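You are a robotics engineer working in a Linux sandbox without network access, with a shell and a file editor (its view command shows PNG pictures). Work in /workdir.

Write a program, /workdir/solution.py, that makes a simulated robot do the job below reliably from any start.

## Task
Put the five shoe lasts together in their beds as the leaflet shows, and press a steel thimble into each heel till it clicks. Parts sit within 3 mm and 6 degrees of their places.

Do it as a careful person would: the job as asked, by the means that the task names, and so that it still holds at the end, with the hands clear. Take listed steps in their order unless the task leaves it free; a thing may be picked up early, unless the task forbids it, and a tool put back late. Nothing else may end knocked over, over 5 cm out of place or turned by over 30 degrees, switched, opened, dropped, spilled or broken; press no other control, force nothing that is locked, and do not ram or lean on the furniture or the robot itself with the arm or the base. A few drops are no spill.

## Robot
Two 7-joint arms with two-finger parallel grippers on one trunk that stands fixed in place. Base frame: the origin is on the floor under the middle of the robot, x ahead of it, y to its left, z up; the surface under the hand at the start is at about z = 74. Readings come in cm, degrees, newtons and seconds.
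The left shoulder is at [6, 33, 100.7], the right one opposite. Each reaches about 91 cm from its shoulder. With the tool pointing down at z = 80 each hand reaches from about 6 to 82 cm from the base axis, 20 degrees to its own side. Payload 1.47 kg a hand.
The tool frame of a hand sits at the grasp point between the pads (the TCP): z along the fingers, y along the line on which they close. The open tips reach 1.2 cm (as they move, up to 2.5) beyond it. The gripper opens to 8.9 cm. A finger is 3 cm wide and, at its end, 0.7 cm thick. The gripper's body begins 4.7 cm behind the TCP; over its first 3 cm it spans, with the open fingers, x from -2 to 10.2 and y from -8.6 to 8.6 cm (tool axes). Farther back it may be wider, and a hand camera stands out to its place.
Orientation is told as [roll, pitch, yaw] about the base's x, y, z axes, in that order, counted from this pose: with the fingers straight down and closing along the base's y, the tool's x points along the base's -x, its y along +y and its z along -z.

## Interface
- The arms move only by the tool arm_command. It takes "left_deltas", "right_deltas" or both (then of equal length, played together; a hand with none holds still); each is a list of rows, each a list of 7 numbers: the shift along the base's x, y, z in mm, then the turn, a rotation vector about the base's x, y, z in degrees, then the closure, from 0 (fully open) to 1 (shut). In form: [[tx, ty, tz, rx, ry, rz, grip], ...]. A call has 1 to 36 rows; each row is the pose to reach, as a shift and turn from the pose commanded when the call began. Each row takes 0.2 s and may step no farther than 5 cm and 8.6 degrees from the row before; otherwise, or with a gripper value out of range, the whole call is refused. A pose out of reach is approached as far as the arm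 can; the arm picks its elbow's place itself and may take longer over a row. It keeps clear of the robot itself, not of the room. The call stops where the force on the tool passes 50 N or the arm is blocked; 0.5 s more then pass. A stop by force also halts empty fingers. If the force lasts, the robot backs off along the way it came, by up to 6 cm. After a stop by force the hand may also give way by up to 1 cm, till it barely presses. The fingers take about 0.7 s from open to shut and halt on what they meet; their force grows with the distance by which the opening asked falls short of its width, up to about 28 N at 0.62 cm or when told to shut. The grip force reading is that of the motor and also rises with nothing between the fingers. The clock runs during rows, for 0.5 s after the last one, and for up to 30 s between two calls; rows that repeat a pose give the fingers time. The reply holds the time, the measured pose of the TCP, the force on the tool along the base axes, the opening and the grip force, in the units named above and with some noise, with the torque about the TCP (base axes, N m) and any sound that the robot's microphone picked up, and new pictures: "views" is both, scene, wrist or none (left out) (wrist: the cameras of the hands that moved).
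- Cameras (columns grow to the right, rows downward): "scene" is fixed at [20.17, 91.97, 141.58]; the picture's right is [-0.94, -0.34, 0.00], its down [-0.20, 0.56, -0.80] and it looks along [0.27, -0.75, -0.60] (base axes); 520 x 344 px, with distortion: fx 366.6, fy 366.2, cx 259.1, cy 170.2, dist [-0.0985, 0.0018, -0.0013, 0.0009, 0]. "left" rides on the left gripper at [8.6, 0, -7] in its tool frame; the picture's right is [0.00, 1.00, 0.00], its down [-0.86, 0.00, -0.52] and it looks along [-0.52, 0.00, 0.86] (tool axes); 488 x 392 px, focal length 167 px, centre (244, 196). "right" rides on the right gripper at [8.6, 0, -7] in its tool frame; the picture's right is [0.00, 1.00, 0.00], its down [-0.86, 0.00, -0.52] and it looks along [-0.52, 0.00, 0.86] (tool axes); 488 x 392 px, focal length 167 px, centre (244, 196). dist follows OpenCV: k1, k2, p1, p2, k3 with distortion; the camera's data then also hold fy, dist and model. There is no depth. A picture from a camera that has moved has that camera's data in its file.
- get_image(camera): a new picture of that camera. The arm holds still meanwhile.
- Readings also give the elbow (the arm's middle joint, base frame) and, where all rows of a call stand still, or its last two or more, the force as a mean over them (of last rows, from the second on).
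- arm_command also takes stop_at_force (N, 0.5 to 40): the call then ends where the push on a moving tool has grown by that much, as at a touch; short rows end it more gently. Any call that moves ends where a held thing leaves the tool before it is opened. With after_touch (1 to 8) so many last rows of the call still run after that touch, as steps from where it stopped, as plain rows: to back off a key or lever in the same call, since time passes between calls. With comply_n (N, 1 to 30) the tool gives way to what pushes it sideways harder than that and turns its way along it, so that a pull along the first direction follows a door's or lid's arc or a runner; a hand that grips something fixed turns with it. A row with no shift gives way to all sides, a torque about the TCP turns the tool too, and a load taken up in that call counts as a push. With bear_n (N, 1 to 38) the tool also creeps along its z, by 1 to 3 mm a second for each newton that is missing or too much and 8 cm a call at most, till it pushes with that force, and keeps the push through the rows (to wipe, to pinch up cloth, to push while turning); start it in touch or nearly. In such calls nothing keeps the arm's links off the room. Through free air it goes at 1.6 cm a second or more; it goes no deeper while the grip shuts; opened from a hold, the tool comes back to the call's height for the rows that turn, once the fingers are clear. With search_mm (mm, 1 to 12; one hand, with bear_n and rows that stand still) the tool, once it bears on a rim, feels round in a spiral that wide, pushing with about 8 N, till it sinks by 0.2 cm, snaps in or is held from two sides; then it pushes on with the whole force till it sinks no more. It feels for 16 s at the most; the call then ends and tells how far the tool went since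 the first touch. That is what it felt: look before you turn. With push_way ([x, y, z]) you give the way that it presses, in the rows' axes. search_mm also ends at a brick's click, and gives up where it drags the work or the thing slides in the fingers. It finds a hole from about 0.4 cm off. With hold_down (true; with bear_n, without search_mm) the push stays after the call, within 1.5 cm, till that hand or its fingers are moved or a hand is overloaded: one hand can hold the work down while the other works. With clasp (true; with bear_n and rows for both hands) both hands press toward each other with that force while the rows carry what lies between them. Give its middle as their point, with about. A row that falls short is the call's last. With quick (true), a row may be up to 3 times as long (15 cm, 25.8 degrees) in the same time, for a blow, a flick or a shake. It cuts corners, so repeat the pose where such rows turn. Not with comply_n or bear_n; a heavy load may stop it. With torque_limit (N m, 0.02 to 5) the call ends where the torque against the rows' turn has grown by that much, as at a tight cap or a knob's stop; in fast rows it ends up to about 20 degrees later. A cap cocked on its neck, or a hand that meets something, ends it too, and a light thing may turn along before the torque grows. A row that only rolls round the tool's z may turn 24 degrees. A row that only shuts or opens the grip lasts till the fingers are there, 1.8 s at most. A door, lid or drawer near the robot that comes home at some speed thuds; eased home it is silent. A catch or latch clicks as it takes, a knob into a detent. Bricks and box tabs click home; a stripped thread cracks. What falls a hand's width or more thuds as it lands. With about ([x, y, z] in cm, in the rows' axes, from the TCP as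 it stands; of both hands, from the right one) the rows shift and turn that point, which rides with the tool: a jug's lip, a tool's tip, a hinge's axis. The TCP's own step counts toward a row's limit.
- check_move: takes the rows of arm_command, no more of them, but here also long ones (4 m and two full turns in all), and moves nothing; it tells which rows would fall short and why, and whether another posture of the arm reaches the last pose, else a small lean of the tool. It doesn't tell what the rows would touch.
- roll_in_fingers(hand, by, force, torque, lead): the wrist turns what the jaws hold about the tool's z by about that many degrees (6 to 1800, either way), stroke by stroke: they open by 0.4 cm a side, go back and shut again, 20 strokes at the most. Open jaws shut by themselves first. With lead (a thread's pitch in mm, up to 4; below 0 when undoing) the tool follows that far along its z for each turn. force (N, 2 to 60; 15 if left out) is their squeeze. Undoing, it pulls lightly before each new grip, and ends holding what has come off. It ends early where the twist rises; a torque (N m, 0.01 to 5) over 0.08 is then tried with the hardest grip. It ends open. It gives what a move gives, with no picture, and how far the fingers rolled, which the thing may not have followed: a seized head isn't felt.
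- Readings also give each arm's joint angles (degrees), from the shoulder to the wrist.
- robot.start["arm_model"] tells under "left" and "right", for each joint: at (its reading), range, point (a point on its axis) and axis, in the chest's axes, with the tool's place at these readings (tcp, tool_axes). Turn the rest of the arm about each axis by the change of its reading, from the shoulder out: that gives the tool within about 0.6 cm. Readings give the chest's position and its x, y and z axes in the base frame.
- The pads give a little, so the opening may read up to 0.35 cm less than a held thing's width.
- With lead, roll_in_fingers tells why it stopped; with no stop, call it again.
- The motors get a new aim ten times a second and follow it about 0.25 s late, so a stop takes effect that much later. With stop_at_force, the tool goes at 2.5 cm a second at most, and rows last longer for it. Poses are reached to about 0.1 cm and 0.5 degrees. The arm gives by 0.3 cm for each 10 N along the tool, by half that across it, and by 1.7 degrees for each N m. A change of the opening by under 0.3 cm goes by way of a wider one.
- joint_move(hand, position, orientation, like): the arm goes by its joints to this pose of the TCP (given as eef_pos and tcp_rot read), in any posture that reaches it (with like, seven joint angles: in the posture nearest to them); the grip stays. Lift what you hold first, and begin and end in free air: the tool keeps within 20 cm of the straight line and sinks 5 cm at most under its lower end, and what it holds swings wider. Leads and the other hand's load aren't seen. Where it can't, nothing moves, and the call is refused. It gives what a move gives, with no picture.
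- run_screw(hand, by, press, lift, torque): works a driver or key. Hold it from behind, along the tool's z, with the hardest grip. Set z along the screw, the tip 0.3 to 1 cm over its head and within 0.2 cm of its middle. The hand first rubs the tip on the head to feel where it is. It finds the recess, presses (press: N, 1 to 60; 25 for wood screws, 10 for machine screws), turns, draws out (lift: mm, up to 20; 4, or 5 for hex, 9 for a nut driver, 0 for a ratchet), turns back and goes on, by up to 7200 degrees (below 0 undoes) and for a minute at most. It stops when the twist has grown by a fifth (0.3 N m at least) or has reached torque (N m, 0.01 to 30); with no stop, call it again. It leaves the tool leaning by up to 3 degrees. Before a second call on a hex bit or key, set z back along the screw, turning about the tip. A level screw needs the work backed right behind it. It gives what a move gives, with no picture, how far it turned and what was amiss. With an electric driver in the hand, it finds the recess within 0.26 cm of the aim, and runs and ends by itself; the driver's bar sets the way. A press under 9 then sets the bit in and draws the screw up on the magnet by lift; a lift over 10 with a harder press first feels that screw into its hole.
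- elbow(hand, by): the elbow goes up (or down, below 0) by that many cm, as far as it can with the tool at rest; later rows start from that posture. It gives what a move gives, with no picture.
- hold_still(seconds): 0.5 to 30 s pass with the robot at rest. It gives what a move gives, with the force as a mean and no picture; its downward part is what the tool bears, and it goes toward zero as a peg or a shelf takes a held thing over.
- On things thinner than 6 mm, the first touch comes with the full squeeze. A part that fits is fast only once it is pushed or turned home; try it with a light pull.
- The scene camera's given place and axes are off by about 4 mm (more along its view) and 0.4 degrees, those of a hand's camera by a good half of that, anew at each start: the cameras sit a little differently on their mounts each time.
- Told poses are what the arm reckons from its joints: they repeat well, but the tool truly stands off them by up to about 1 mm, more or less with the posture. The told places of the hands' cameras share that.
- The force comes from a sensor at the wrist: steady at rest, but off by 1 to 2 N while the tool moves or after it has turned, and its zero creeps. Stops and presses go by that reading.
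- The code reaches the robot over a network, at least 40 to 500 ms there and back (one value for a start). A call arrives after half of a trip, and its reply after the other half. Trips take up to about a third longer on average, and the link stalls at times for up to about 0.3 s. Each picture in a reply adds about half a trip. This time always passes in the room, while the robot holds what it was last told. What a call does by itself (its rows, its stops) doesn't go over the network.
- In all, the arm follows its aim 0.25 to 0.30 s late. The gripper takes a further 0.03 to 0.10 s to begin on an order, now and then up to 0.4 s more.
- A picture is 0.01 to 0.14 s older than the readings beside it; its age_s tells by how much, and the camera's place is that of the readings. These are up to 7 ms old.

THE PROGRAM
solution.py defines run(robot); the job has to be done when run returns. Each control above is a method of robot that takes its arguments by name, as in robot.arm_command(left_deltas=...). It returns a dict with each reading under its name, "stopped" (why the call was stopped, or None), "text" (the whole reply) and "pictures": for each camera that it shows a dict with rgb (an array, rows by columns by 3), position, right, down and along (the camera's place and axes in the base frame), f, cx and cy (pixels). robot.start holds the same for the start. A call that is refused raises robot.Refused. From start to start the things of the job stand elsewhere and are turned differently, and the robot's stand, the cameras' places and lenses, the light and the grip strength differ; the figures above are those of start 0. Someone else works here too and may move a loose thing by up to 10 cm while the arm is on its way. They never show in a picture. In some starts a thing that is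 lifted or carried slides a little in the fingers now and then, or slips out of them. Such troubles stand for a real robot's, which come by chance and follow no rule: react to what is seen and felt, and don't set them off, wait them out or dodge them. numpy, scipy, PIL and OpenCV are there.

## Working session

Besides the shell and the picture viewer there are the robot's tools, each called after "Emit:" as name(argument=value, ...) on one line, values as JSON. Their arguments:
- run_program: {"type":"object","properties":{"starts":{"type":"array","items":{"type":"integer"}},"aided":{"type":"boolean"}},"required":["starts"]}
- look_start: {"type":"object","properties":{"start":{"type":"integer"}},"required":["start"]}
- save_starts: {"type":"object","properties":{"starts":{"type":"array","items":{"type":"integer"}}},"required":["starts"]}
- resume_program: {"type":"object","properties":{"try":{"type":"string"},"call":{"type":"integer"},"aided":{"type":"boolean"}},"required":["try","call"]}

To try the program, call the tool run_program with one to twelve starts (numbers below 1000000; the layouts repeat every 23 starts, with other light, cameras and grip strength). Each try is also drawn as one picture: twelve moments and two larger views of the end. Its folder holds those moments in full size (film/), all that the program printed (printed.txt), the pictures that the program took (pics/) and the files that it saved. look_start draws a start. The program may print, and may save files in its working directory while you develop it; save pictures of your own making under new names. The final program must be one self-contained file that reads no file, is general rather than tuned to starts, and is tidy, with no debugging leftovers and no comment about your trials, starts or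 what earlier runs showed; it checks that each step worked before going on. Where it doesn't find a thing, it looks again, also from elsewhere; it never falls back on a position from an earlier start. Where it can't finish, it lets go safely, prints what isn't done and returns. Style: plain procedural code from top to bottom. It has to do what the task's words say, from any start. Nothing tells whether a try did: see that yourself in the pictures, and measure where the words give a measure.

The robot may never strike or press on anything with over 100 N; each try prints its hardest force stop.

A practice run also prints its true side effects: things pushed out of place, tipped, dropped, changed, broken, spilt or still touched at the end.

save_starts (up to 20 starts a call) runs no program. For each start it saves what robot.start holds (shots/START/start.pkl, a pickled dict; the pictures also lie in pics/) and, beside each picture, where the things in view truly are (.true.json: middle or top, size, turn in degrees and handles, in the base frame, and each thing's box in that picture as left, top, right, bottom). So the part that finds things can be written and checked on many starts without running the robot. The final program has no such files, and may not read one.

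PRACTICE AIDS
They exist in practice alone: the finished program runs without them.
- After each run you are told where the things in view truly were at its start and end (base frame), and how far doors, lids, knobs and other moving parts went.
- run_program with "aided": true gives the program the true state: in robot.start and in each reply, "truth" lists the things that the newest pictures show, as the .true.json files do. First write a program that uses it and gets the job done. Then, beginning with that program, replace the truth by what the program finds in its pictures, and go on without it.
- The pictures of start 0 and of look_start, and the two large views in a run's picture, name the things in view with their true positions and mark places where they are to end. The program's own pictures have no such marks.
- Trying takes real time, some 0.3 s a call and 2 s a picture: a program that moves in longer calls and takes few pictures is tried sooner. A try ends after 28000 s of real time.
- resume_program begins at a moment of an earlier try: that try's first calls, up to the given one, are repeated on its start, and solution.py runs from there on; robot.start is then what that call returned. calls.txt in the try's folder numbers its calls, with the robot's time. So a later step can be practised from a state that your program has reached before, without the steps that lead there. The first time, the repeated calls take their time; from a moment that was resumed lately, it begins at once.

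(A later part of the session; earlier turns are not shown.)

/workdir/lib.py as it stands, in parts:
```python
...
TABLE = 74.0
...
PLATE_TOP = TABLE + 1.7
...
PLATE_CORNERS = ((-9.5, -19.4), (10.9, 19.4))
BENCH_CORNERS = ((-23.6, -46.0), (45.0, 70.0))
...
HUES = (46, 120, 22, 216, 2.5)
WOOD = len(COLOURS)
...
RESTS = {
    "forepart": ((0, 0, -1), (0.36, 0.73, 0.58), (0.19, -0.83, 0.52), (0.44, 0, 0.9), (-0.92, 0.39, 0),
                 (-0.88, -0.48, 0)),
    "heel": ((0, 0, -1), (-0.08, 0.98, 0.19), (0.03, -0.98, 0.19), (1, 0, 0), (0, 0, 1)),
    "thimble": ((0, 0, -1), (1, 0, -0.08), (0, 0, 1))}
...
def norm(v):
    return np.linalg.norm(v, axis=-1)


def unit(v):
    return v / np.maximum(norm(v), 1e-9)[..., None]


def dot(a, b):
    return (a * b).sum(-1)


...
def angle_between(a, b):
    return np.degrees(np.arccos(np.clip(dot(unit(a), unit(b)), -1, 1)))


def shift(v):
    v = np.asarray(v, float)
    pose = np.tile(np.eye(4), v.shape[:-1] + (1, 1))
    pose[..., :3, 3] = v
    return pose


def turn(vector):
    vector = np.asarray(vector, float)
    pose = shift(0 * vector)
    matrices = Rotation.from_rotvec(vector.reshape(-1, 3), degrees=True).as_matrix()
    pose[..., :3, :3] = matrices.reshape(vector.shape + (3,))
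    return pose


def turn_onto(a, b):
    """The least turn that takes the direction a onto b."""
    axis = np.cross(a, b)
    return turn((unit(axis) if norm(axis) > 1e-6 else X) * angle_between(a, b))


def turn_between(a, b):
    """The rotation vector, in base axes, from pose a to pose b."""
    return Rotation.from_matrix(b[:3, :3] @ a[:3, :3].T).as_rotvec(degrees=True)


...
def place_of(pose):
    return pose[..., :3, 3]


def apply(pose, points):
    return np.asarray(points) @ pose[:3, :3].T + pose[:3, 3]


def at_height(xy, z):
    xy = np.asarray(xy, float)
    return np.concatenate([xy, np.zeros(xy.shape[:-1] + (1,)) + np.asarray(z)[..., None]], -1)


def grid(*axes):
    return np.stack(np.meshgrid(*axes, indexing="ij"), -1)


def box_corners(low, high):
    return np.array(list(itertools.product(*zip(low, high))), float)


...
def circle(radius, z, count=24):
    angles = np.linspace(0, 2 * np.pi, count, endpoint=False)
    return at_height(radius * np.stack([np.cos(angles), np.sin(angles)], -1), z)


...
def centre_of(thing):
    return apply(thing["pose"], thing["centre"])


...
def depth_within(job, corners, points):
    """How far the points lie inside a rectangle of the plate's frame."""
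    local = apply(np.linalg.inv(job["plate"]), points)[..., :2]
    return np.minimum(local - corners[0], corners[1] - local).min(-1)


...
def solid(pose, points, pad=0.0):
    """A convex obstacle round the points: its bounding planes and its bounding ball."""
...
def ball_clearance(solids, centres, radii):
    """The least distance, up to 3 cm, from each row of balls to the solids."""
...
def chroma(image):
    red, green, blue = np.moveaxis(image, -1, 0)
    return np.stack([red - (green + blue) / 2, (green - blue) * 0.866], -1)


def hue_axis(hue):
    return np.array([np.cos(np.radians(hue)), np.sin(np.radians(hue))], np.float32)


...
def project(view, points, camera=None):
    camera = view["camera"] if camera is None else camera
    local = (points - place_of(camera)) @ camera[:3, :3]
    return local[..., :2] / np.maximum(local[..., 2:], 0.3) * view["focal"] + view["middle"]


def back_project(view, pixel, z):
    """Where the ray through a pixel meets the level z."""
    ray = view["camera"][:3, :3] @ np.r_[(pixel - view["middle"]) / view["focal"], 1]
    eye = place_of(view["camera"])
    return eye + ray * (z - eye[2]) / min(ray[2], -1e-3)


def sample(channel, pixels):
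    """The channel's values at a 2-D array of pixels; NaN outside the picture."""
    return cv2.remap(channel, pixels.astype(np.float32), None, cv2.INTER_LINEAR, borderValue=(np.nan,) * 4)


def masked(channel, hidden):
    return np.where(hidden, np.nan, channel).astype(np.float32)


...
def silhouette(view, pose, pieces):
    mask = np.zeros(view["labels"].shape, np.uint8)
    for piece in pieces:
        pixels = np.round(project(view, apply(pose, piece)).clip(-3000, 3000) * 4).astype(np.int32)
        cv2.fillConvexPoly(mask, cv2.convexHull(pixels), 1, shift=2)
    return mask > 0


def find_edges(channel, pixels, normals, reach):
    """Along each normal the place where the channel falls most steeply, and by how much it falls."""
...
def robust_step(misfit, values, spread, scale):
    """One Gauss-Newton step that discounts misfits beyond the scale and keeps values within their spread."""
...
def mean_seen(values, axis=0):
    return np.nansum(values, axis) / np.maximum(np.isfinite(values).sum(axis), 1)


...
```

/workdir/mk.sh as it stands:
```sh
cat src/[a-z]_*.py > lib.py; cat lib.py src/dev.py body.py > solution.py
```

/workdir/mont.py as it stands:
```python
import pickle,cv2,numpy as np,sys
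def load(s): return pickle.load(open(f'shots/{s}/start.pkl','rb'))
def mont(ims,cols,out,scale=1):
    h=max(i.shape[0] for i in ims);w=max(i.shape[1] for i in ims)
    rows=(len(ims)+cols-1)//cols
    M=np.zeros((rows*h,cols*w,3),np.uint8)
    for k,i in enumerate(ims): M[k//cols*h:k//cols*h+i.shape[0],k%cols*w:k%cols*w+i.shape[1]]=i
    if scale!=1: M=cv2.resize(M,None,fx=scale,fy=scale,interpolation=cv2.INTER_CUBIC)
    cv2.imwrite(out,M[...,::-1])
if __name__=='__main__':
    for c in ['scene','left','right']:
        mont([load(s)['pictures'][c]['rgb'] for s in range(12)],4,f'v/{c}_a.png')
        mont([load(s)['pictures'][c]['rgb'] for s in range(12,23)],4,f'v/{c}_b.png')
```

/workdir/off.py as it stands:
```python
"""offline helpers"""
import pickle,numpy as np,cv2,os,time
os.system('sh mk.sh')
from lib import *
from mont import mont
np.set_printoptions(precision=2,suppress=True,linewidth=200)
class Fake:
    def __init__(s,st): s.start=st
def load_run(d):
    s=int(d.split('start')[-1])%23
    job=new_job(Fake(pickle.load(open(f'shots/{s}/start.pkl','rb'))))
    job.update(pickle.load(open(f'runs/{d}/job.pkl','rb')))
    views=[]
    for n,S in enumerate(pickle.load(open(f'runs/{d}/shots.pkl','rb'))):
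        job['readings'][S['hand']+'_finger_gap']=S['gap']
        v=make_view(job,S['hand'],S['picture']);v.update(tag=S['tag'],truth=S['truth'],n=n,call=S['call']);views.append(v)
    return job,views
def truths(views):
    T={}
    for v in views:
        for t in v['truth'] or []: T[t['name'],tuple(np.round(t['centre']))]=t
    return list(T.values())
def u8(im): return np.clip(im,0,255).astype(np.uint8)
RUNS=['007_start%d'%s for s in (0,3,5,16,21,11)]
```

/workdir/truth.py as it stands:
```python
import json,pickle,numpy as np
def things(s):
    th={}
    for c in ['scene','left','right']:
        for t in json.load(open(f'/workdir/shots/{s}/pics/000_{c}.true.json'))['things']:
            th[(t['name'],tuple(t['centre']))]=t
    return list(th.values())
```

View /workdir/v/a.png

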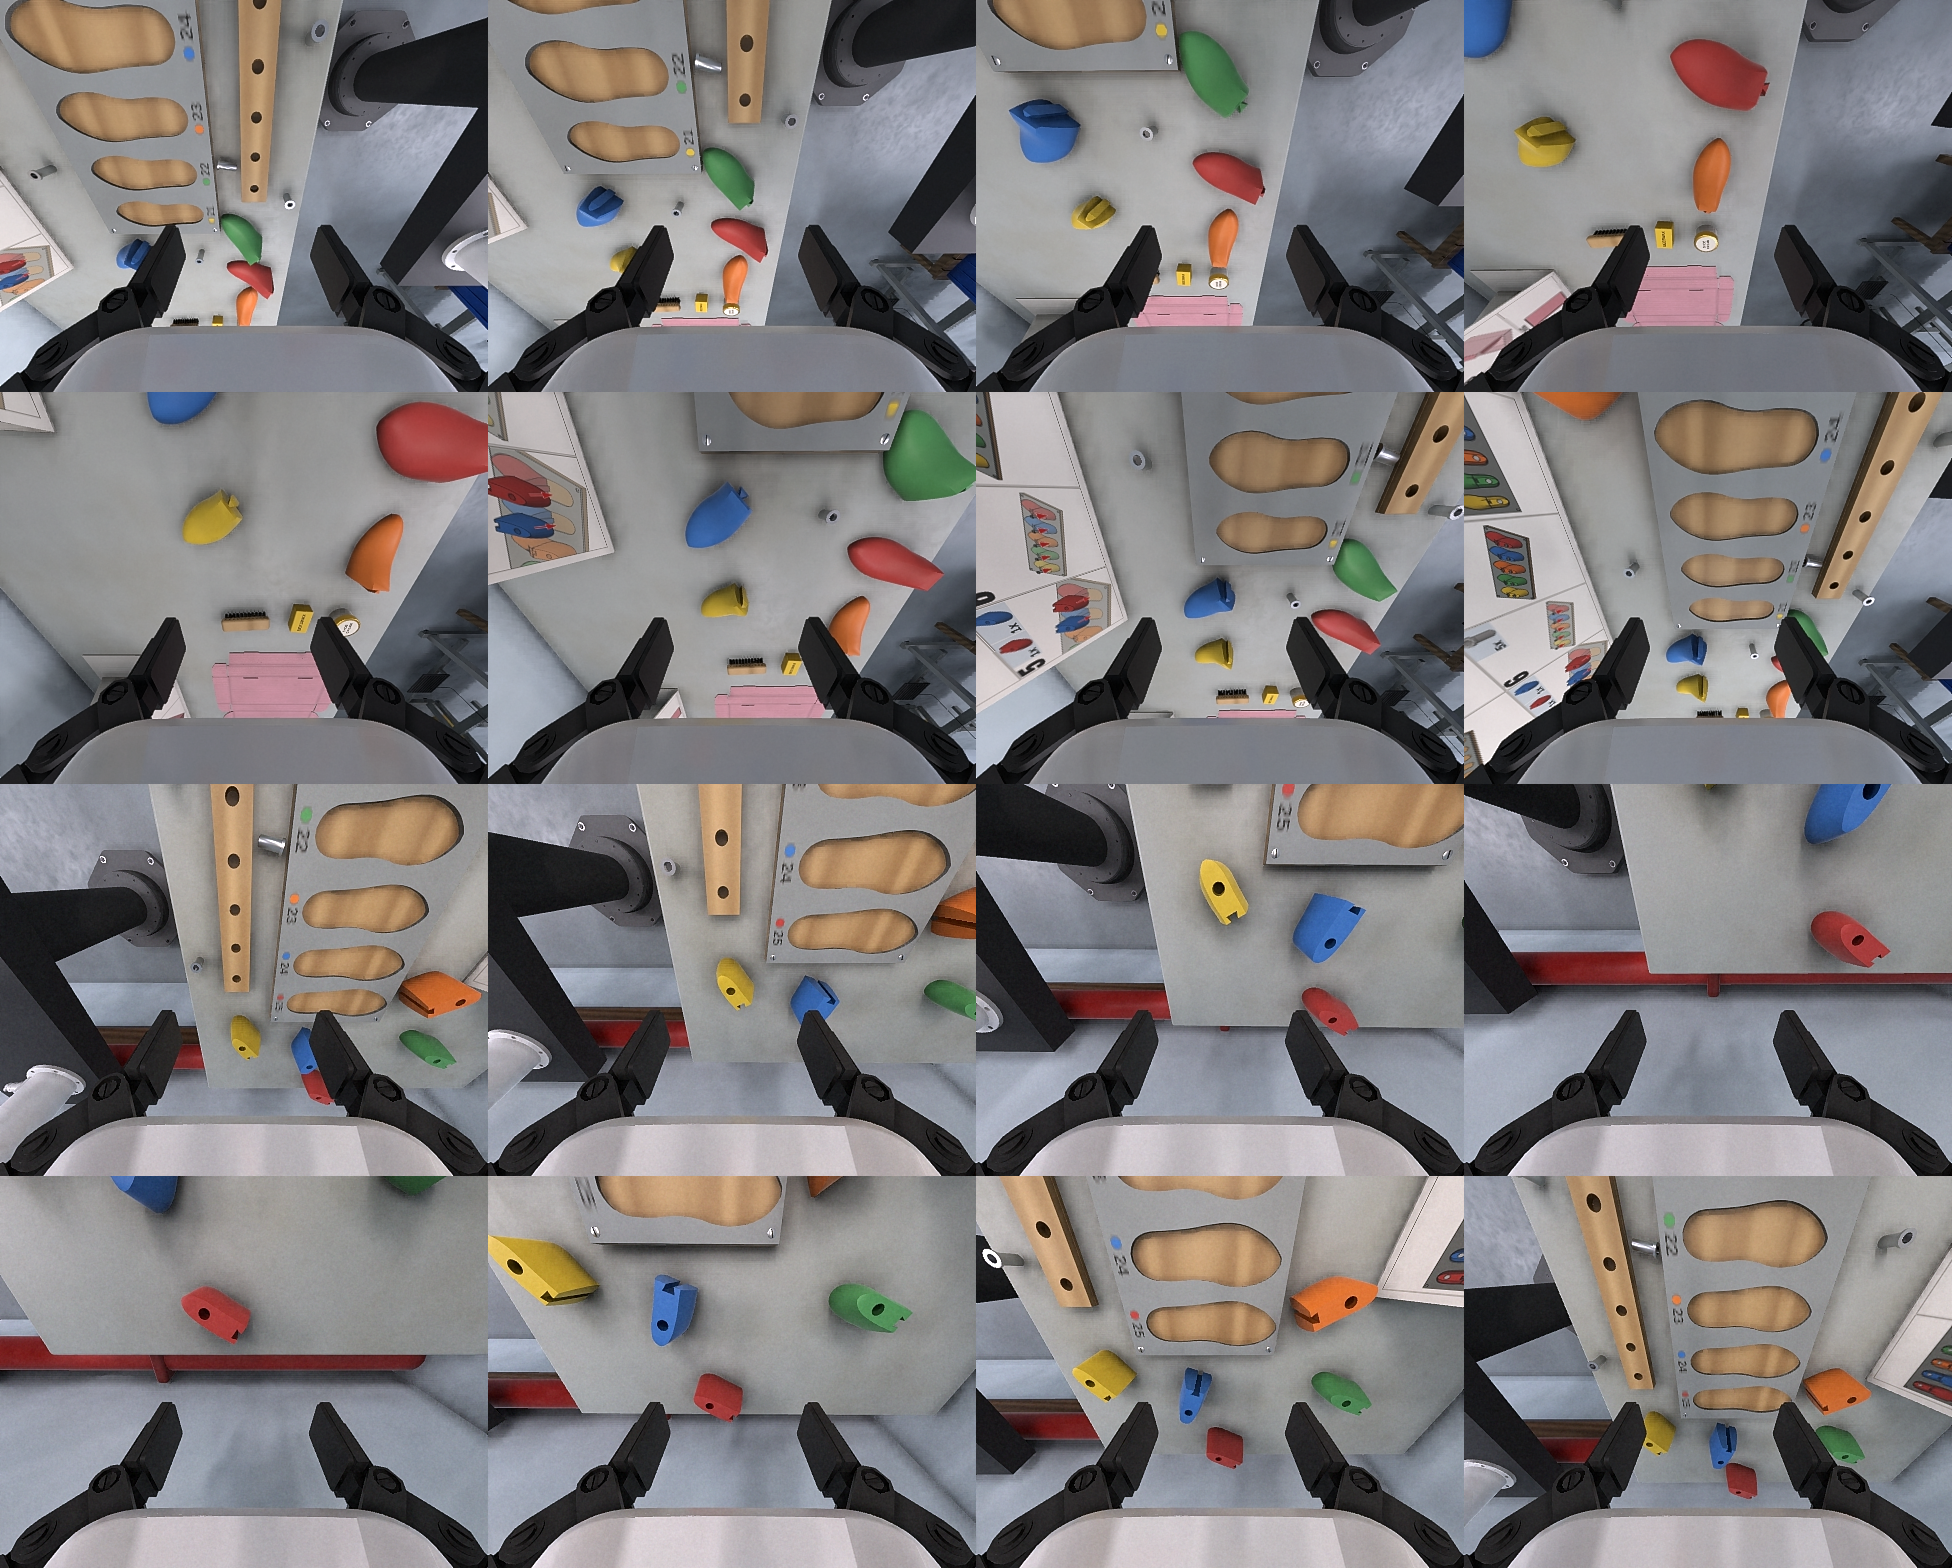

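View /workdir/v/b.png

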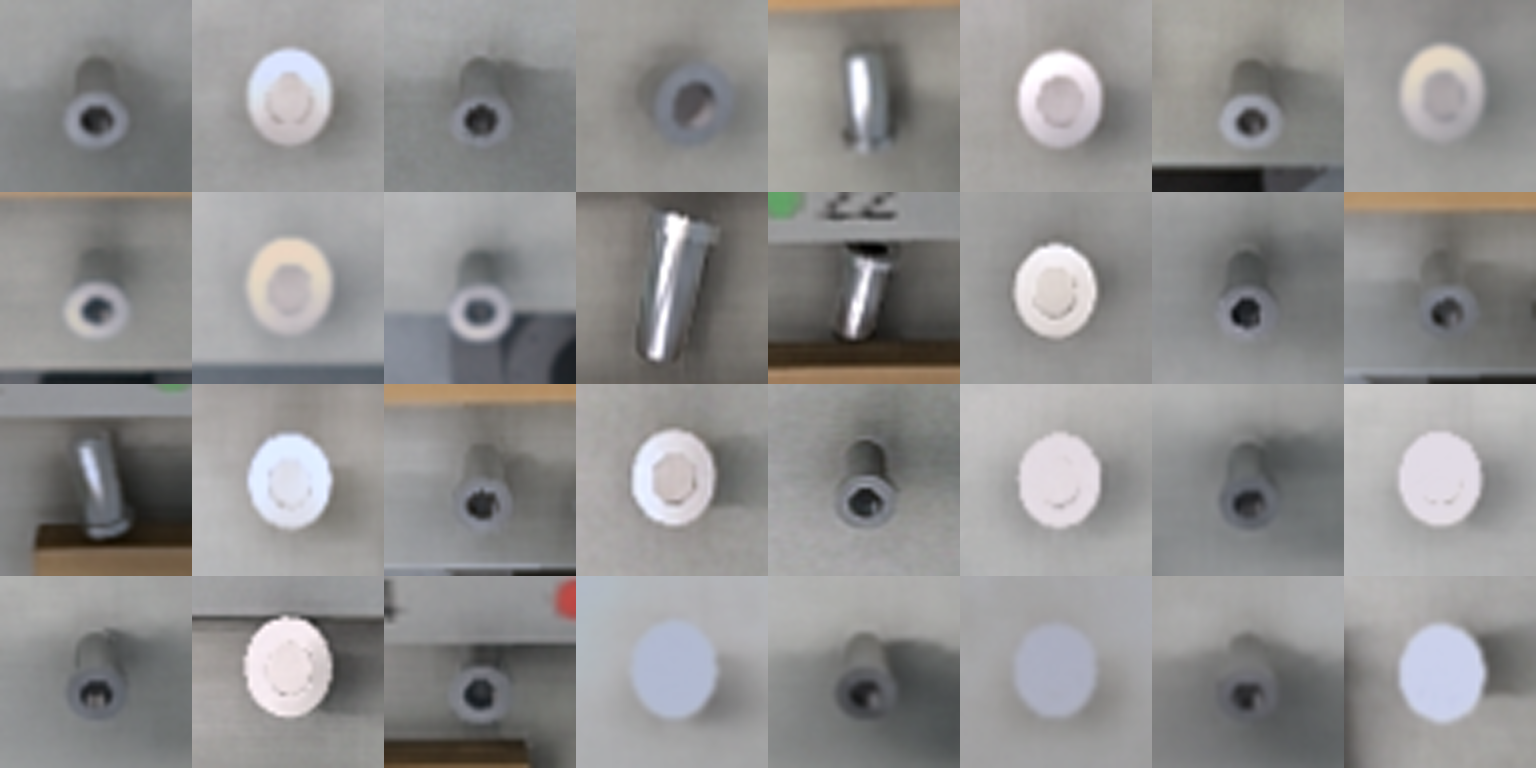

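```bash
cd /workdir && grep -n "def contour" -A28 shape.py; grep -n "find_edges\|def edges\|def chan" -A6 shape.py | head -60
```

```text
39:def contour(uv,F,E):
40-    a,b=uv[E[:,0]],uv[E[:,1]];area=np.bincount(E[:,2],a[:,0]*b[:,1]-a[:,1]*b[:,0]);front=area<0
41-    e=E[front[E[:,2]]&~front[E[:,3]]];a,b=uv[e[:,0]],uv[e[:,1]]
42-    ln=np.linalg.norm(b-a,axis=1);cl=np.cumsum(ln);u=np.arange(.5,cl[-1],2.5);i=np.searchsorted(cl,u);f=((cl[i]-u)/ln[i])[:,None]
43-    t=unit(b-a)[i];n=np.c_[-t[:,1],t[:,0]];p=a[i]*f+b[i]*(1-f)
44-    q=p+.3*n
45-    da,db=a[None]-q[:,None],b[None]-q[:,None]
46-    wind=np.arctan2(da[...,0]*db[...,1]-da[...,1]*db[...,0],dot(da,db)).sum(1)
47-    ok=abs(wind)<3
48-    return e[i][ok,:2],f[ok],p[ok],n[ok]
49-def pose(p,V):
50-    return V@Rot.from_euler('z',p[2],degrees=True).as_matrix().T+[p[0],p[1],74]
51-if __name__=='__main__':
52-  g,pl,C0,O=pickle.load(open('plate_fit.pkl','rb'))
53-  prof=np.array([.82,.95,1,.92,.75,.62,.55])
54-  TAB={}
55-  for kind,hand in (('forepart','left'),('heel','right')):
56-    T=TS[kind];n=len(T);m=len(HS)
57-    if kind=='forepart':
58-        A=np.c_[0*T,np.interp(T,[0,.5,1],[0,0,.7]),np.interp(T,[0,.5,.9,1],[5.5,3,2.3,1.7]),np.interp(T,[0,.4,.7,.9,1],[2.2,2.75,2.3,1.3,.2])[:,None]*prof]
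59-        tab=np.r_[A.ravel(),np.zeros(m),0,.35,.55,.3,4.3,5,.8]
60-    else:
61-        A=np.c_[0*T,0*T,0*T+5.6,np.interp(T,[0,.5,.7,.9,1],[2.2,2.1,2,1.4,.2])[:,None]*prof];tab=np.r_[A.ravel(),np.zeros(m)]
62-    F,E=topo(grid(kind,tab,2));objs=[];P=[];cams=[]
63-    for i,(run,st) in enumerate((('005_start2',2),('005_start1',1))):
64-        S=pickle.load(open(f'runs/{run}/shots.pkl','rb'));cams.append(C0[i,hand][:NC].copy())
65-        for t in things(st):
66-            V=[s for s in S if s['tag']==t['name']]
67-            if V and kind in t['name']:
6:def channel(s,col,fine=False):
7-    c=chroma(s['im']);a=np.radians(HUE[col])
8-    ch=np.maximum(c@[np.cos(a),np.sin(a)]-1.5*abs(c@[-np.sin(a),np.cos(a)]),0).astype('f4')
9-    other=(np.linalg.norm(c,axis=-1)>.3*s['im'].max(2))&(np.linalg.norm(c,axis=-1)>20)&(ch<.62*np.linalg.norm(c,axis=-1))
10-    if fine: ch=(chroma(s['lin'])@[np.cos(a),np.sin(a)]-s['lin'].min(2)).astype('f4')
11-    ch[cv2.erode(other.astype('u1'),np.ones((2,2)))>0]=np.nan
12-    ch[215:,:190]=np.nan;ch[215:,298:]=np.nan
```

```bash
cd /workdir && cat > t1.py <<'E'
from off import *
def edge_map(views,xs,ys,z):
    pts=at_height(grid(xs,ys),z);tot=0;W=1e-3
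    for v in views:
        ray=pts-place_of(v['camera']);d=norm(ray)
        L=masked(np.log(v['image']+20),v['hidden'][...,None])
        P=sample(L,project(v,pts))
        P=cv2.GaussianBlur(P,(0,0),0.8)
        gx,gy=np.gradient(P,xs[1]-xs[0],axis=(0,1))
        g=gx+1j*gy
        g=np.stack([g.mean(-1),2*(g[...,2]-g[...,0])],-1)
        c=(g*g).sum(-1);c=c/(abs(c)+0.25**2)
        w=np.isfinite(c)*np.clip((-ray[...,2]/d-0.6)/0.2,0,1)
        tot=tot+np.nan_to_num(c)*w;W=W+w
    return tot/np.maximum(W,1),W
if __name__=='__main__':
  job,V=load_run('007_start5');V=[v for v in V if v['tag'] in('sweep','cal')]
  px,py=place_of(job['plate'])[:2]
  xs=np.arange(px-26,px+30,.1);ys=np.arange(py-48,py+52,.1)
  ims=[]
  for z in (76.8,74.7):
    t=time.time();c,W=edge_map(V,xs,ys,z);print(time.time()-t)
    hsv=np.stack([np.degrees(np.angle(c))%360,np.ones(c.shape),abs(c)*255],-1).astype('f4')
    ims.append(u8(cv2.cvtColor(hsv,cv2.COLOR_HSV2RGB))[::-1,::-1])
  ims.append(cv2.applyColorMap(u8(W*30),cv2.COLORMAP_JET)[::-1,::-1,::-1])
  mont(ims,1,'v/a.png')
E
python t1.py
```

```text
1.981487512588501
1.9672672748565674/workdir/t1.py:12: RuntimeWarning: invalid value encountered in divide
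  c=(g*g).sum(-1);c=c/(abs(c)+0.25**2)
```

View /workdir/v/a.png

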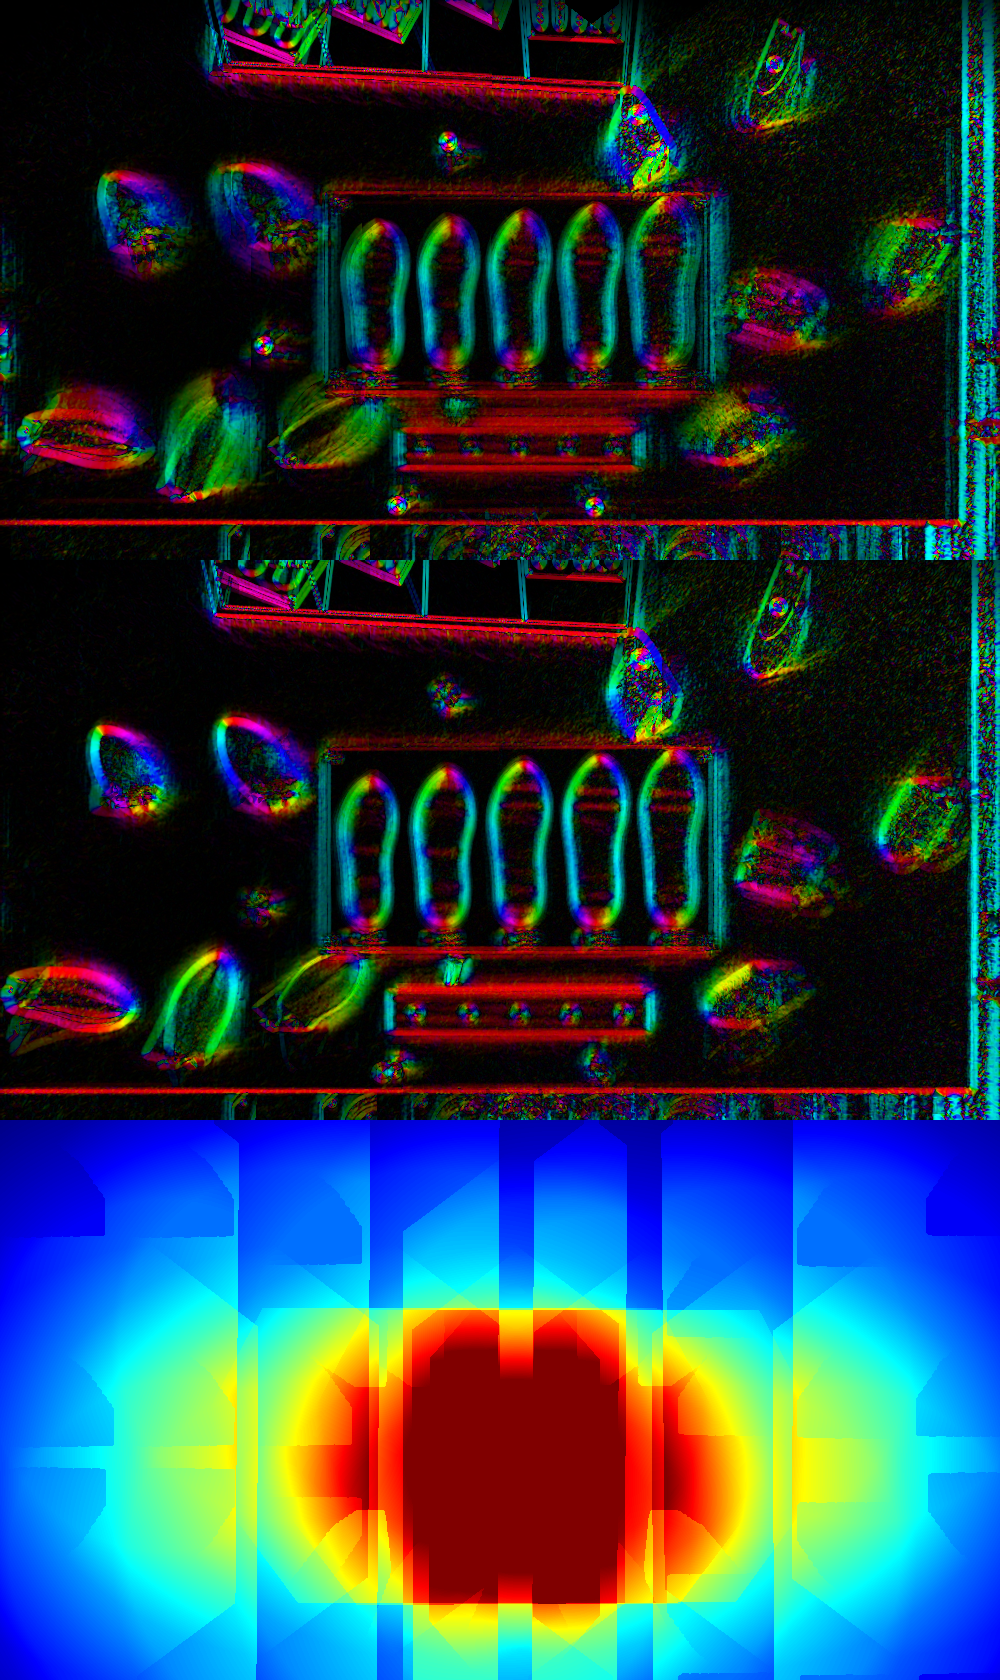

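```bash
cd /workdir && cat > src/d_parts.py <<'E'
# ---------------------------------------------------------------- finding the halves of the lasts

def contour(view, thing, pose):
    """Points of the thing (its own frame) along its outline in a picture, their pixels and outward normals."""
    edges, pixels = thing["edges"], project(view, apply(pose, thing["points"]))
    a, b = pixels[edges[:, 0]], pixels[edges[:, 1]]
    facing = np.bincount(edges[:, 2], a[:, 0] * b[:, 1] - a[:, 1] * b[:, 0]) < 0
    rim = edges[facing[edges[:, 2]] & ~facing[edges[:, 3]], :2]
    a, b = pixels[rim[:, 0]], pixels[rim[:, 1]]
    ends = np.cumsum(np.r_[0, norm(b - a)])
    stops = np.arange(0.5, ends[-1], max(2.0, ends[-1] / 250))
    i = np.searchsorted(ends, stops) - 1
    share = ((stops - ends[i]) / norm(b - a)[i])[:, None]
    points = thing["points"][rim[i, 0]] * (1 - share) + thing["points"][rim[i, 1]] * share
    pixels, normals = project(view, apply(pose, points)), unit(b - a)[i, ::-1] * (-1, 1)
    beside = ((pixels + 0.3 * normals) @ (1, 1j))[:, None]
    outer = abs(np.angle((b @ (1, 1j) - beside) / (a @ (1, 1j) - beside)).sum(1)) < 3
    return points[outer], pixels[outer], normals[outer]


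def part_view(job, thing, view):
    """The view with the masks and channels that show this part, blanked where something else may cover it."""
    labels, axis = view["labels"], hue_axis(HUES[thing["size"]])
    others = ((labels >= 0) & (labels != WOOD) & (labels != thing["size"])).astype(np.uint8)
    blind = view["hidden"] | (cv2.morphologyEx(others, cv2.MORPH_OPEN, np.ones((3, 3))) > 0)
    for mate in job["things"]:
        if mate is not thing and mate["size"] == thing["size"] and mate["pose"] is not None:
            blind = blind | silhouette(view, mate["pose"], mate["pieces"])
    tint, light = chroma(view["image"]), view["image"] ** 2 / 300
    coarse = np.maximum(tint @ axis - 1.5 * abs(tint @ (axis[::-1] * (-1, 1))), 0) - 0.3 * view["image"].min(2)
    return dict(view, blind=blind, own=(labels == thing["size"]) & ~blind, coarse=masked(coarse, blind),
                fine=masked(chroma(light) @ axis - light.min(2), blind))


def outline_edges(job, view, thing, pose, reach):
    """The outline's points that are in sight, where the picture shows them, their normals and contrast."""
    points, pixels, normals = contour(view, thing, pose)
    if len(points) == 0:
        return points, pixels, normals, np.zeros(0)
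    found, fall = find_edges(view["coarse" if reach > 2 else "fine"], pixels + 0.4 * normals, normals, reach)
    world = apply(pose, points)
    seen = np.isfinite(fall) & ((world[:, 2] > PLATE_TOP) | (depth_within(job, PLATE_CORNERS, world) < 0))
    return points[seen], found[seen], normals[seen], fall[seen]


def fit_outline(job, thing, views, start, spread, frame=None, reaches=(8, 6, 4, 3, 2, 1.5, 1.5)):
    """The pose that fits the outlines best, and the share of them that it fits.

    It may leave the start by about the spread: three shifts and three turns in the given frame."""
    frame = shift(apply(start, thing["centre"])) if frame is None else frame
    local = np.linalg.inv(frame) @ start

    def pose_at(values):
        return frame @ shift(values[:3]) @ turn(values[3:]) @ local

    def misfit(values):
        pose = pose_at(values)
        return np.concatenate([dot(project(view, apply(pose, points)) - found, normals)[fall > 8]
                               for view, (points, found, normals, fall) in zip(views, edges)])

    values = np.zeros(6)
    for reach in reaches:
        edges = [outline_edges(job, view, thing, pose_at(values), reach) for view in views]
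        values = robust_step(misfit, values, spread, reach / 3)
    return pose_at(values), (abs(misfit(values)) < 0.8).sum() / max(sum(len(e[0]) for e in edges), 40)


def overlap(view, thing, pose):
    """How well the silhouette matches the colour patch, and the shift in pixels that would centre it."""
    shape = silhouette(view, pose, thing["pieces"]) & ~view["blind"]
    both = np.count_nonzero(shape & view["own"])
    if both == 0:
        return 0, np.zeros(2)
    drawn, seen = (cv2.moments(mask.astype(np.uint8), True) for mask in (shape, view["own"]))
    apart = [seen[key] / seen["m00"] - drawn[key] / drawn["m00"] for key in ("m10", "m01")]
    return both / (drawn["m00"] + seen["m00"] - both), np.array(apart)


def patch_at(view, spot):
    """The view cut down to the colour patch that lies at a spot of the bench."""
    corners = project(view, spot + box_corners((-6, -6, -2), (6, 6, 5)))
    left, top = np.clip(corners.min(0), 0, np.subtract(view["own"].shape[::-1], 2)).astype(int)
    right, bottom = np.maximum(corners.max(0), (left + 2, top + 2)).astype(int)
    cut = dict(view, middle=view["middle"] - (left, top),
               **{key: view[key][top:bottom, left:right] for key in ("labels", "own", "blind")})
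    _, patches = cv2.connectedComponents(cut["own"].astype(np.uint8))
    core = silhouette(cut, shift(spot), [box_corners((-1, -1, -1), (1, 1, 1))])
    return dict(cut, own=np.isin(patches, patches[core & cut["own"]]))


def best_views(views, spot, count):
    """The views that show a spot most fully and from nearest by."""
    def worth(view):
        pixels = project(view, spot + circle(3, 0, 12))
        return np.mean(sample(view["hidden"].astype(np.float32), pixels[None]) == 0) ** 3 / norm(
            place_of(view["camera"]) - spot)

    return [view for view in sorted(views, key=worth, reverse=True)[:count] if worth(view) > 0.004]


def floor_at(job, spot):
    return PLATE_TOP if depth_within(job, PLATE_CORNERS, at_height(spot[:2], 0)) > 0 else TABLE


def resting_pose(job, thing, rest, yaw, spot):
    pose = turn(yaw * Z) @ turn_onto(np.array(rest, float), -Z)
    lift = floor_at(job, spot) - apply(pose, thing["points"])[:, 2].min()
    return shift(at_height((spot - apply(pose, thing["centre"]))[:2], lift)) @ pose


def bench_points(job, cell, z, near=None, radius=0):
    """A grid of points at the level z, over the bench or round a spot."""
    low, high = apply(job["plate"], at_height(BENCH_CORNERS, 0)) if near is None else (near - radius, near + radius)
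    return at_height(grid(np.arange(low[0], high[0], cell), np.arange(low[1], high[1], cell)), z)


def colour_spots(job, views):
    """The middles of the patches where most views agree on the part's colour, largest first."""
    points = bench_points(job, 0.4, TABLE + 2)
    votes = np.array([sample(masked(view["own"], view["blind"]), project(view, points)) for view in views])
    count, patches, stats, _ = cv2.connectedComponentsWithStats((mean_seen(votes) > 0.6).astype(np.uint8))
    order = sorted(range(1, count), key=lambda i: -stats[i, cv2.CC_STAT_AREA])
    spots = [points[patches == i].mean(0) for i in order if stats[i, cv2.CC_STAT_AREA] > 25]
    return [spot for spot in spots if ball_clearance([job["leaflet"]], spot[None], 0) > 0][:4]


def poses_at(job, thing, views, spot, rests):
    """The likeliest resting poses of a part at a spot."""
    patches = [patch_at(view, spot) for view in views[:3]]
    ranked = []
    for rest, yaw in itertools.product(rests, range(0, 360, 20)):
        pose = resting_pose(job, thing, rest, yaw, spot)
        for patch in patches[1::-1]:
            middle = apply(pose, thing["centre"])
            aim = project(patch, middle) + overlap(patch, thing, pose)[1]
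            pose = shift(back_project(patch, aim, middle[2]) - middle) @ pose
        ranked.append((np.mean([overlap(patch, thing, pose)[0] for patch in patches]), pose))
    return [pose for score, pose in sorted(ranked, key=lambda entry: -entry[0])[:2 + len(rests)] if score > 0.5]


def tilt_of(pose):
    return angle_between(pose[..., :3, 2], Z)


def settle_on(job, thing, views, start, level):
    """Fit from a starting pose, level on the bench or freely. Gives the fit's quality and the pose."""
    views = best_views(views, apply(start, thing["centre"]), 4)
    if not views:
        return 0, start
    pose, share = fit_outline(job, thing, views, start, (2, 2, 1e-3, 1e-2, 1e-2, 20) if level else (1, 1, 1, 15, 15, 15))
    cover = np.mean([overlap(patch_at(view, apply(pose, thing["centre"])), thing, pose)[0] for view in views])
    return min(share, 2 * cover - 0.8), pose


def find_part(job, thing, views):
    """The pose of a part in these views, or None."""
    views = [part_view(job, thing, view) for view in views]
    fits = [(0.6, None)]
    if thing["pose"] is not None:
        level = tilt_of(thing["pose"]) < 1 and abs(place_of(thing["pose"])[2] - TABLE) < 0.05
        fits.append(settle_on(job, thing, views, thing["pose"], level))
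    for rests in (RESTS[thing["kind"]][:1], RESTS[thing["kind"]]):
        if max(quality for quality, _ in fits) > 0.8:
            break
        for spot in colour_spots(job, views):
            nearest = best_views(views, spot, 3)
            for start in poses_at(job, thing, nearest, spot, rests) if nearest else ():
                fits.append(settle_on(job, thing, views, start, len(rests) == 1))
    thing["quality"] = sorted(quality for quality, _ in fits)[::-1]
    return max(fits, key=lambda fit: fit[0])[1]


E
cat >> off.py <<'E'
def true_pose(thing,t):
    P=turn((t['yaw']+90)*Z);pts=thing['points'];c=(pts.min(0)+pts.max(0))/2
    p=np.array(t['centre'])-apply(P,c);p[2]=t['foot_top_z'][0]
    return shift(p)@P
def draw(v,things,scale=3,im=None):
    im=cv2.resize(u8(v['image']) if im is None else im,None,fx=scale,fy=scale,interpolation=cv2.INTER_CUBIC)
    for th,pose in things:
        for p in contour(v,th,pose)[1]:
            if abs(p).max()<2000: cv2.circle(im,tuple(np.round((p+.5)*scale-.5).astype(int)),0 if scale<3 else 1,(255,0,255),-1)
    return im
E
cat > t2.py <<'E'
from off import *
for r in RUNS:
    job,V=load_run(r);T={t['name']:t for t in truths(V)};V=[v for v in V if v['tag'] in('sweep','cal')]
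    L=T['leaflet'];job['leaflet']=solid(shift(L['centre'])@turn((L['yaw']+90)*Z),box_corners((-9.6,-21,-14),(9.6,21,14)))
    for th in job['things']:
        t=time.time();th['pose']=find_part(job,th,V);tp=true_pose(th,T[th['name']])
        if th['pose'] is None: print(r,th['name'],'NONE',np.array(th['quality']));continue
        print(r,th['name'],centre_of(th)-apply(tp,th['centre']),turn_between(tp,th['pose']),np.array(th['quality']),round(time.time()-t,1))
E
python t2.py
```

```text
Traceback (most recent call last):
  File "/workdir/t2.py", line 6, in <module>
    t=time.time();th['pose']=find_part(job,th,V);tp=true_pose(th,T[th['name']])
                                                                 ~^^^^^^^^^^^^
KeyError: 'yellow forepart'
```

```bash
cd /workdir && sed -i "s/T={t\['name'\]:t/T={t['name'].replace(' last',''):t/" t2.py && python t2.py
```

```text
007_start0 yellow forepart [ 0.05 -0.02 -0.17] [-0.04  0.04  0.51] [0.95 0.95 0.95 0.78 0.77 0.77 0.6  0.48 0.47 0.45 0.44 0.42 0.33 0.31 0.28 0.28 0.27 0.25 0.25 0.25 0.24 0.21 0.19] 1.4
007_start0 green forepart [-0.06 -0.01  0.  ] [ 0.    0.   -0.02] [0.95 0.95 0.95 0.6  0.28 0.25 0.2 ] 0.6
007_start0 orange forepart [-0.06 -0.1   0.  ] [-0.   -0.   -0.34] [0.83 0.83 0.83 0.6  0.3  0.25 0.21] 0.6
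007_start0 blue forepart [-0.01 -0.07  0.  ] [ 0.    0.   -0.51] [0.89 0.89 0.6  0.35 0.3  0.26 0.25] 0.6
007_start0 red forepart [-0.09 -0.04  0.  ] [-0.    0.   -0.22] [0.93 0.93 0.6  0.37 0.37 0.31 0.24] 0.6
007_start0 yellow heel [-0.   -0.04  0.  ] [0.   0.   0.45] [0.91 0.91 0.6  0.37] 0.5
007_start0 green heel [-0.01 -0.04  0.  ] [ 0.   0.  -0.2] [0.91 0.91 0.6  0.44] 0.5
007_start0 orange heel [ 0.01 -0.03  0.  ] [-0.    0.   -0.66] [0.95 0.95 0.6  0.44] 0.5
007_start0 blue heel [ 0.01 -0.07  0.  ] [-0.   0.  -0.2] [0.95 0.95 0.6  0.35] 0.5
007_start0 red heel [-0.02 -0.1   0.  ] [0.  0.  0.5] [0.96 0.96 0.6  0.42] 0.5Traceback (most recent call last):
  File "/workdir/t2.py", line 4, in <module>
    L=T['leaflet'];job['leaflet']=solid(shift(L['centre'])@turn((L['yaw']+90)*Z),box_corners((-9.6,-21,-14),(9.6,21,14)))
      ~^^^^^^^^^^^
KeyError: 'leaflet'
```

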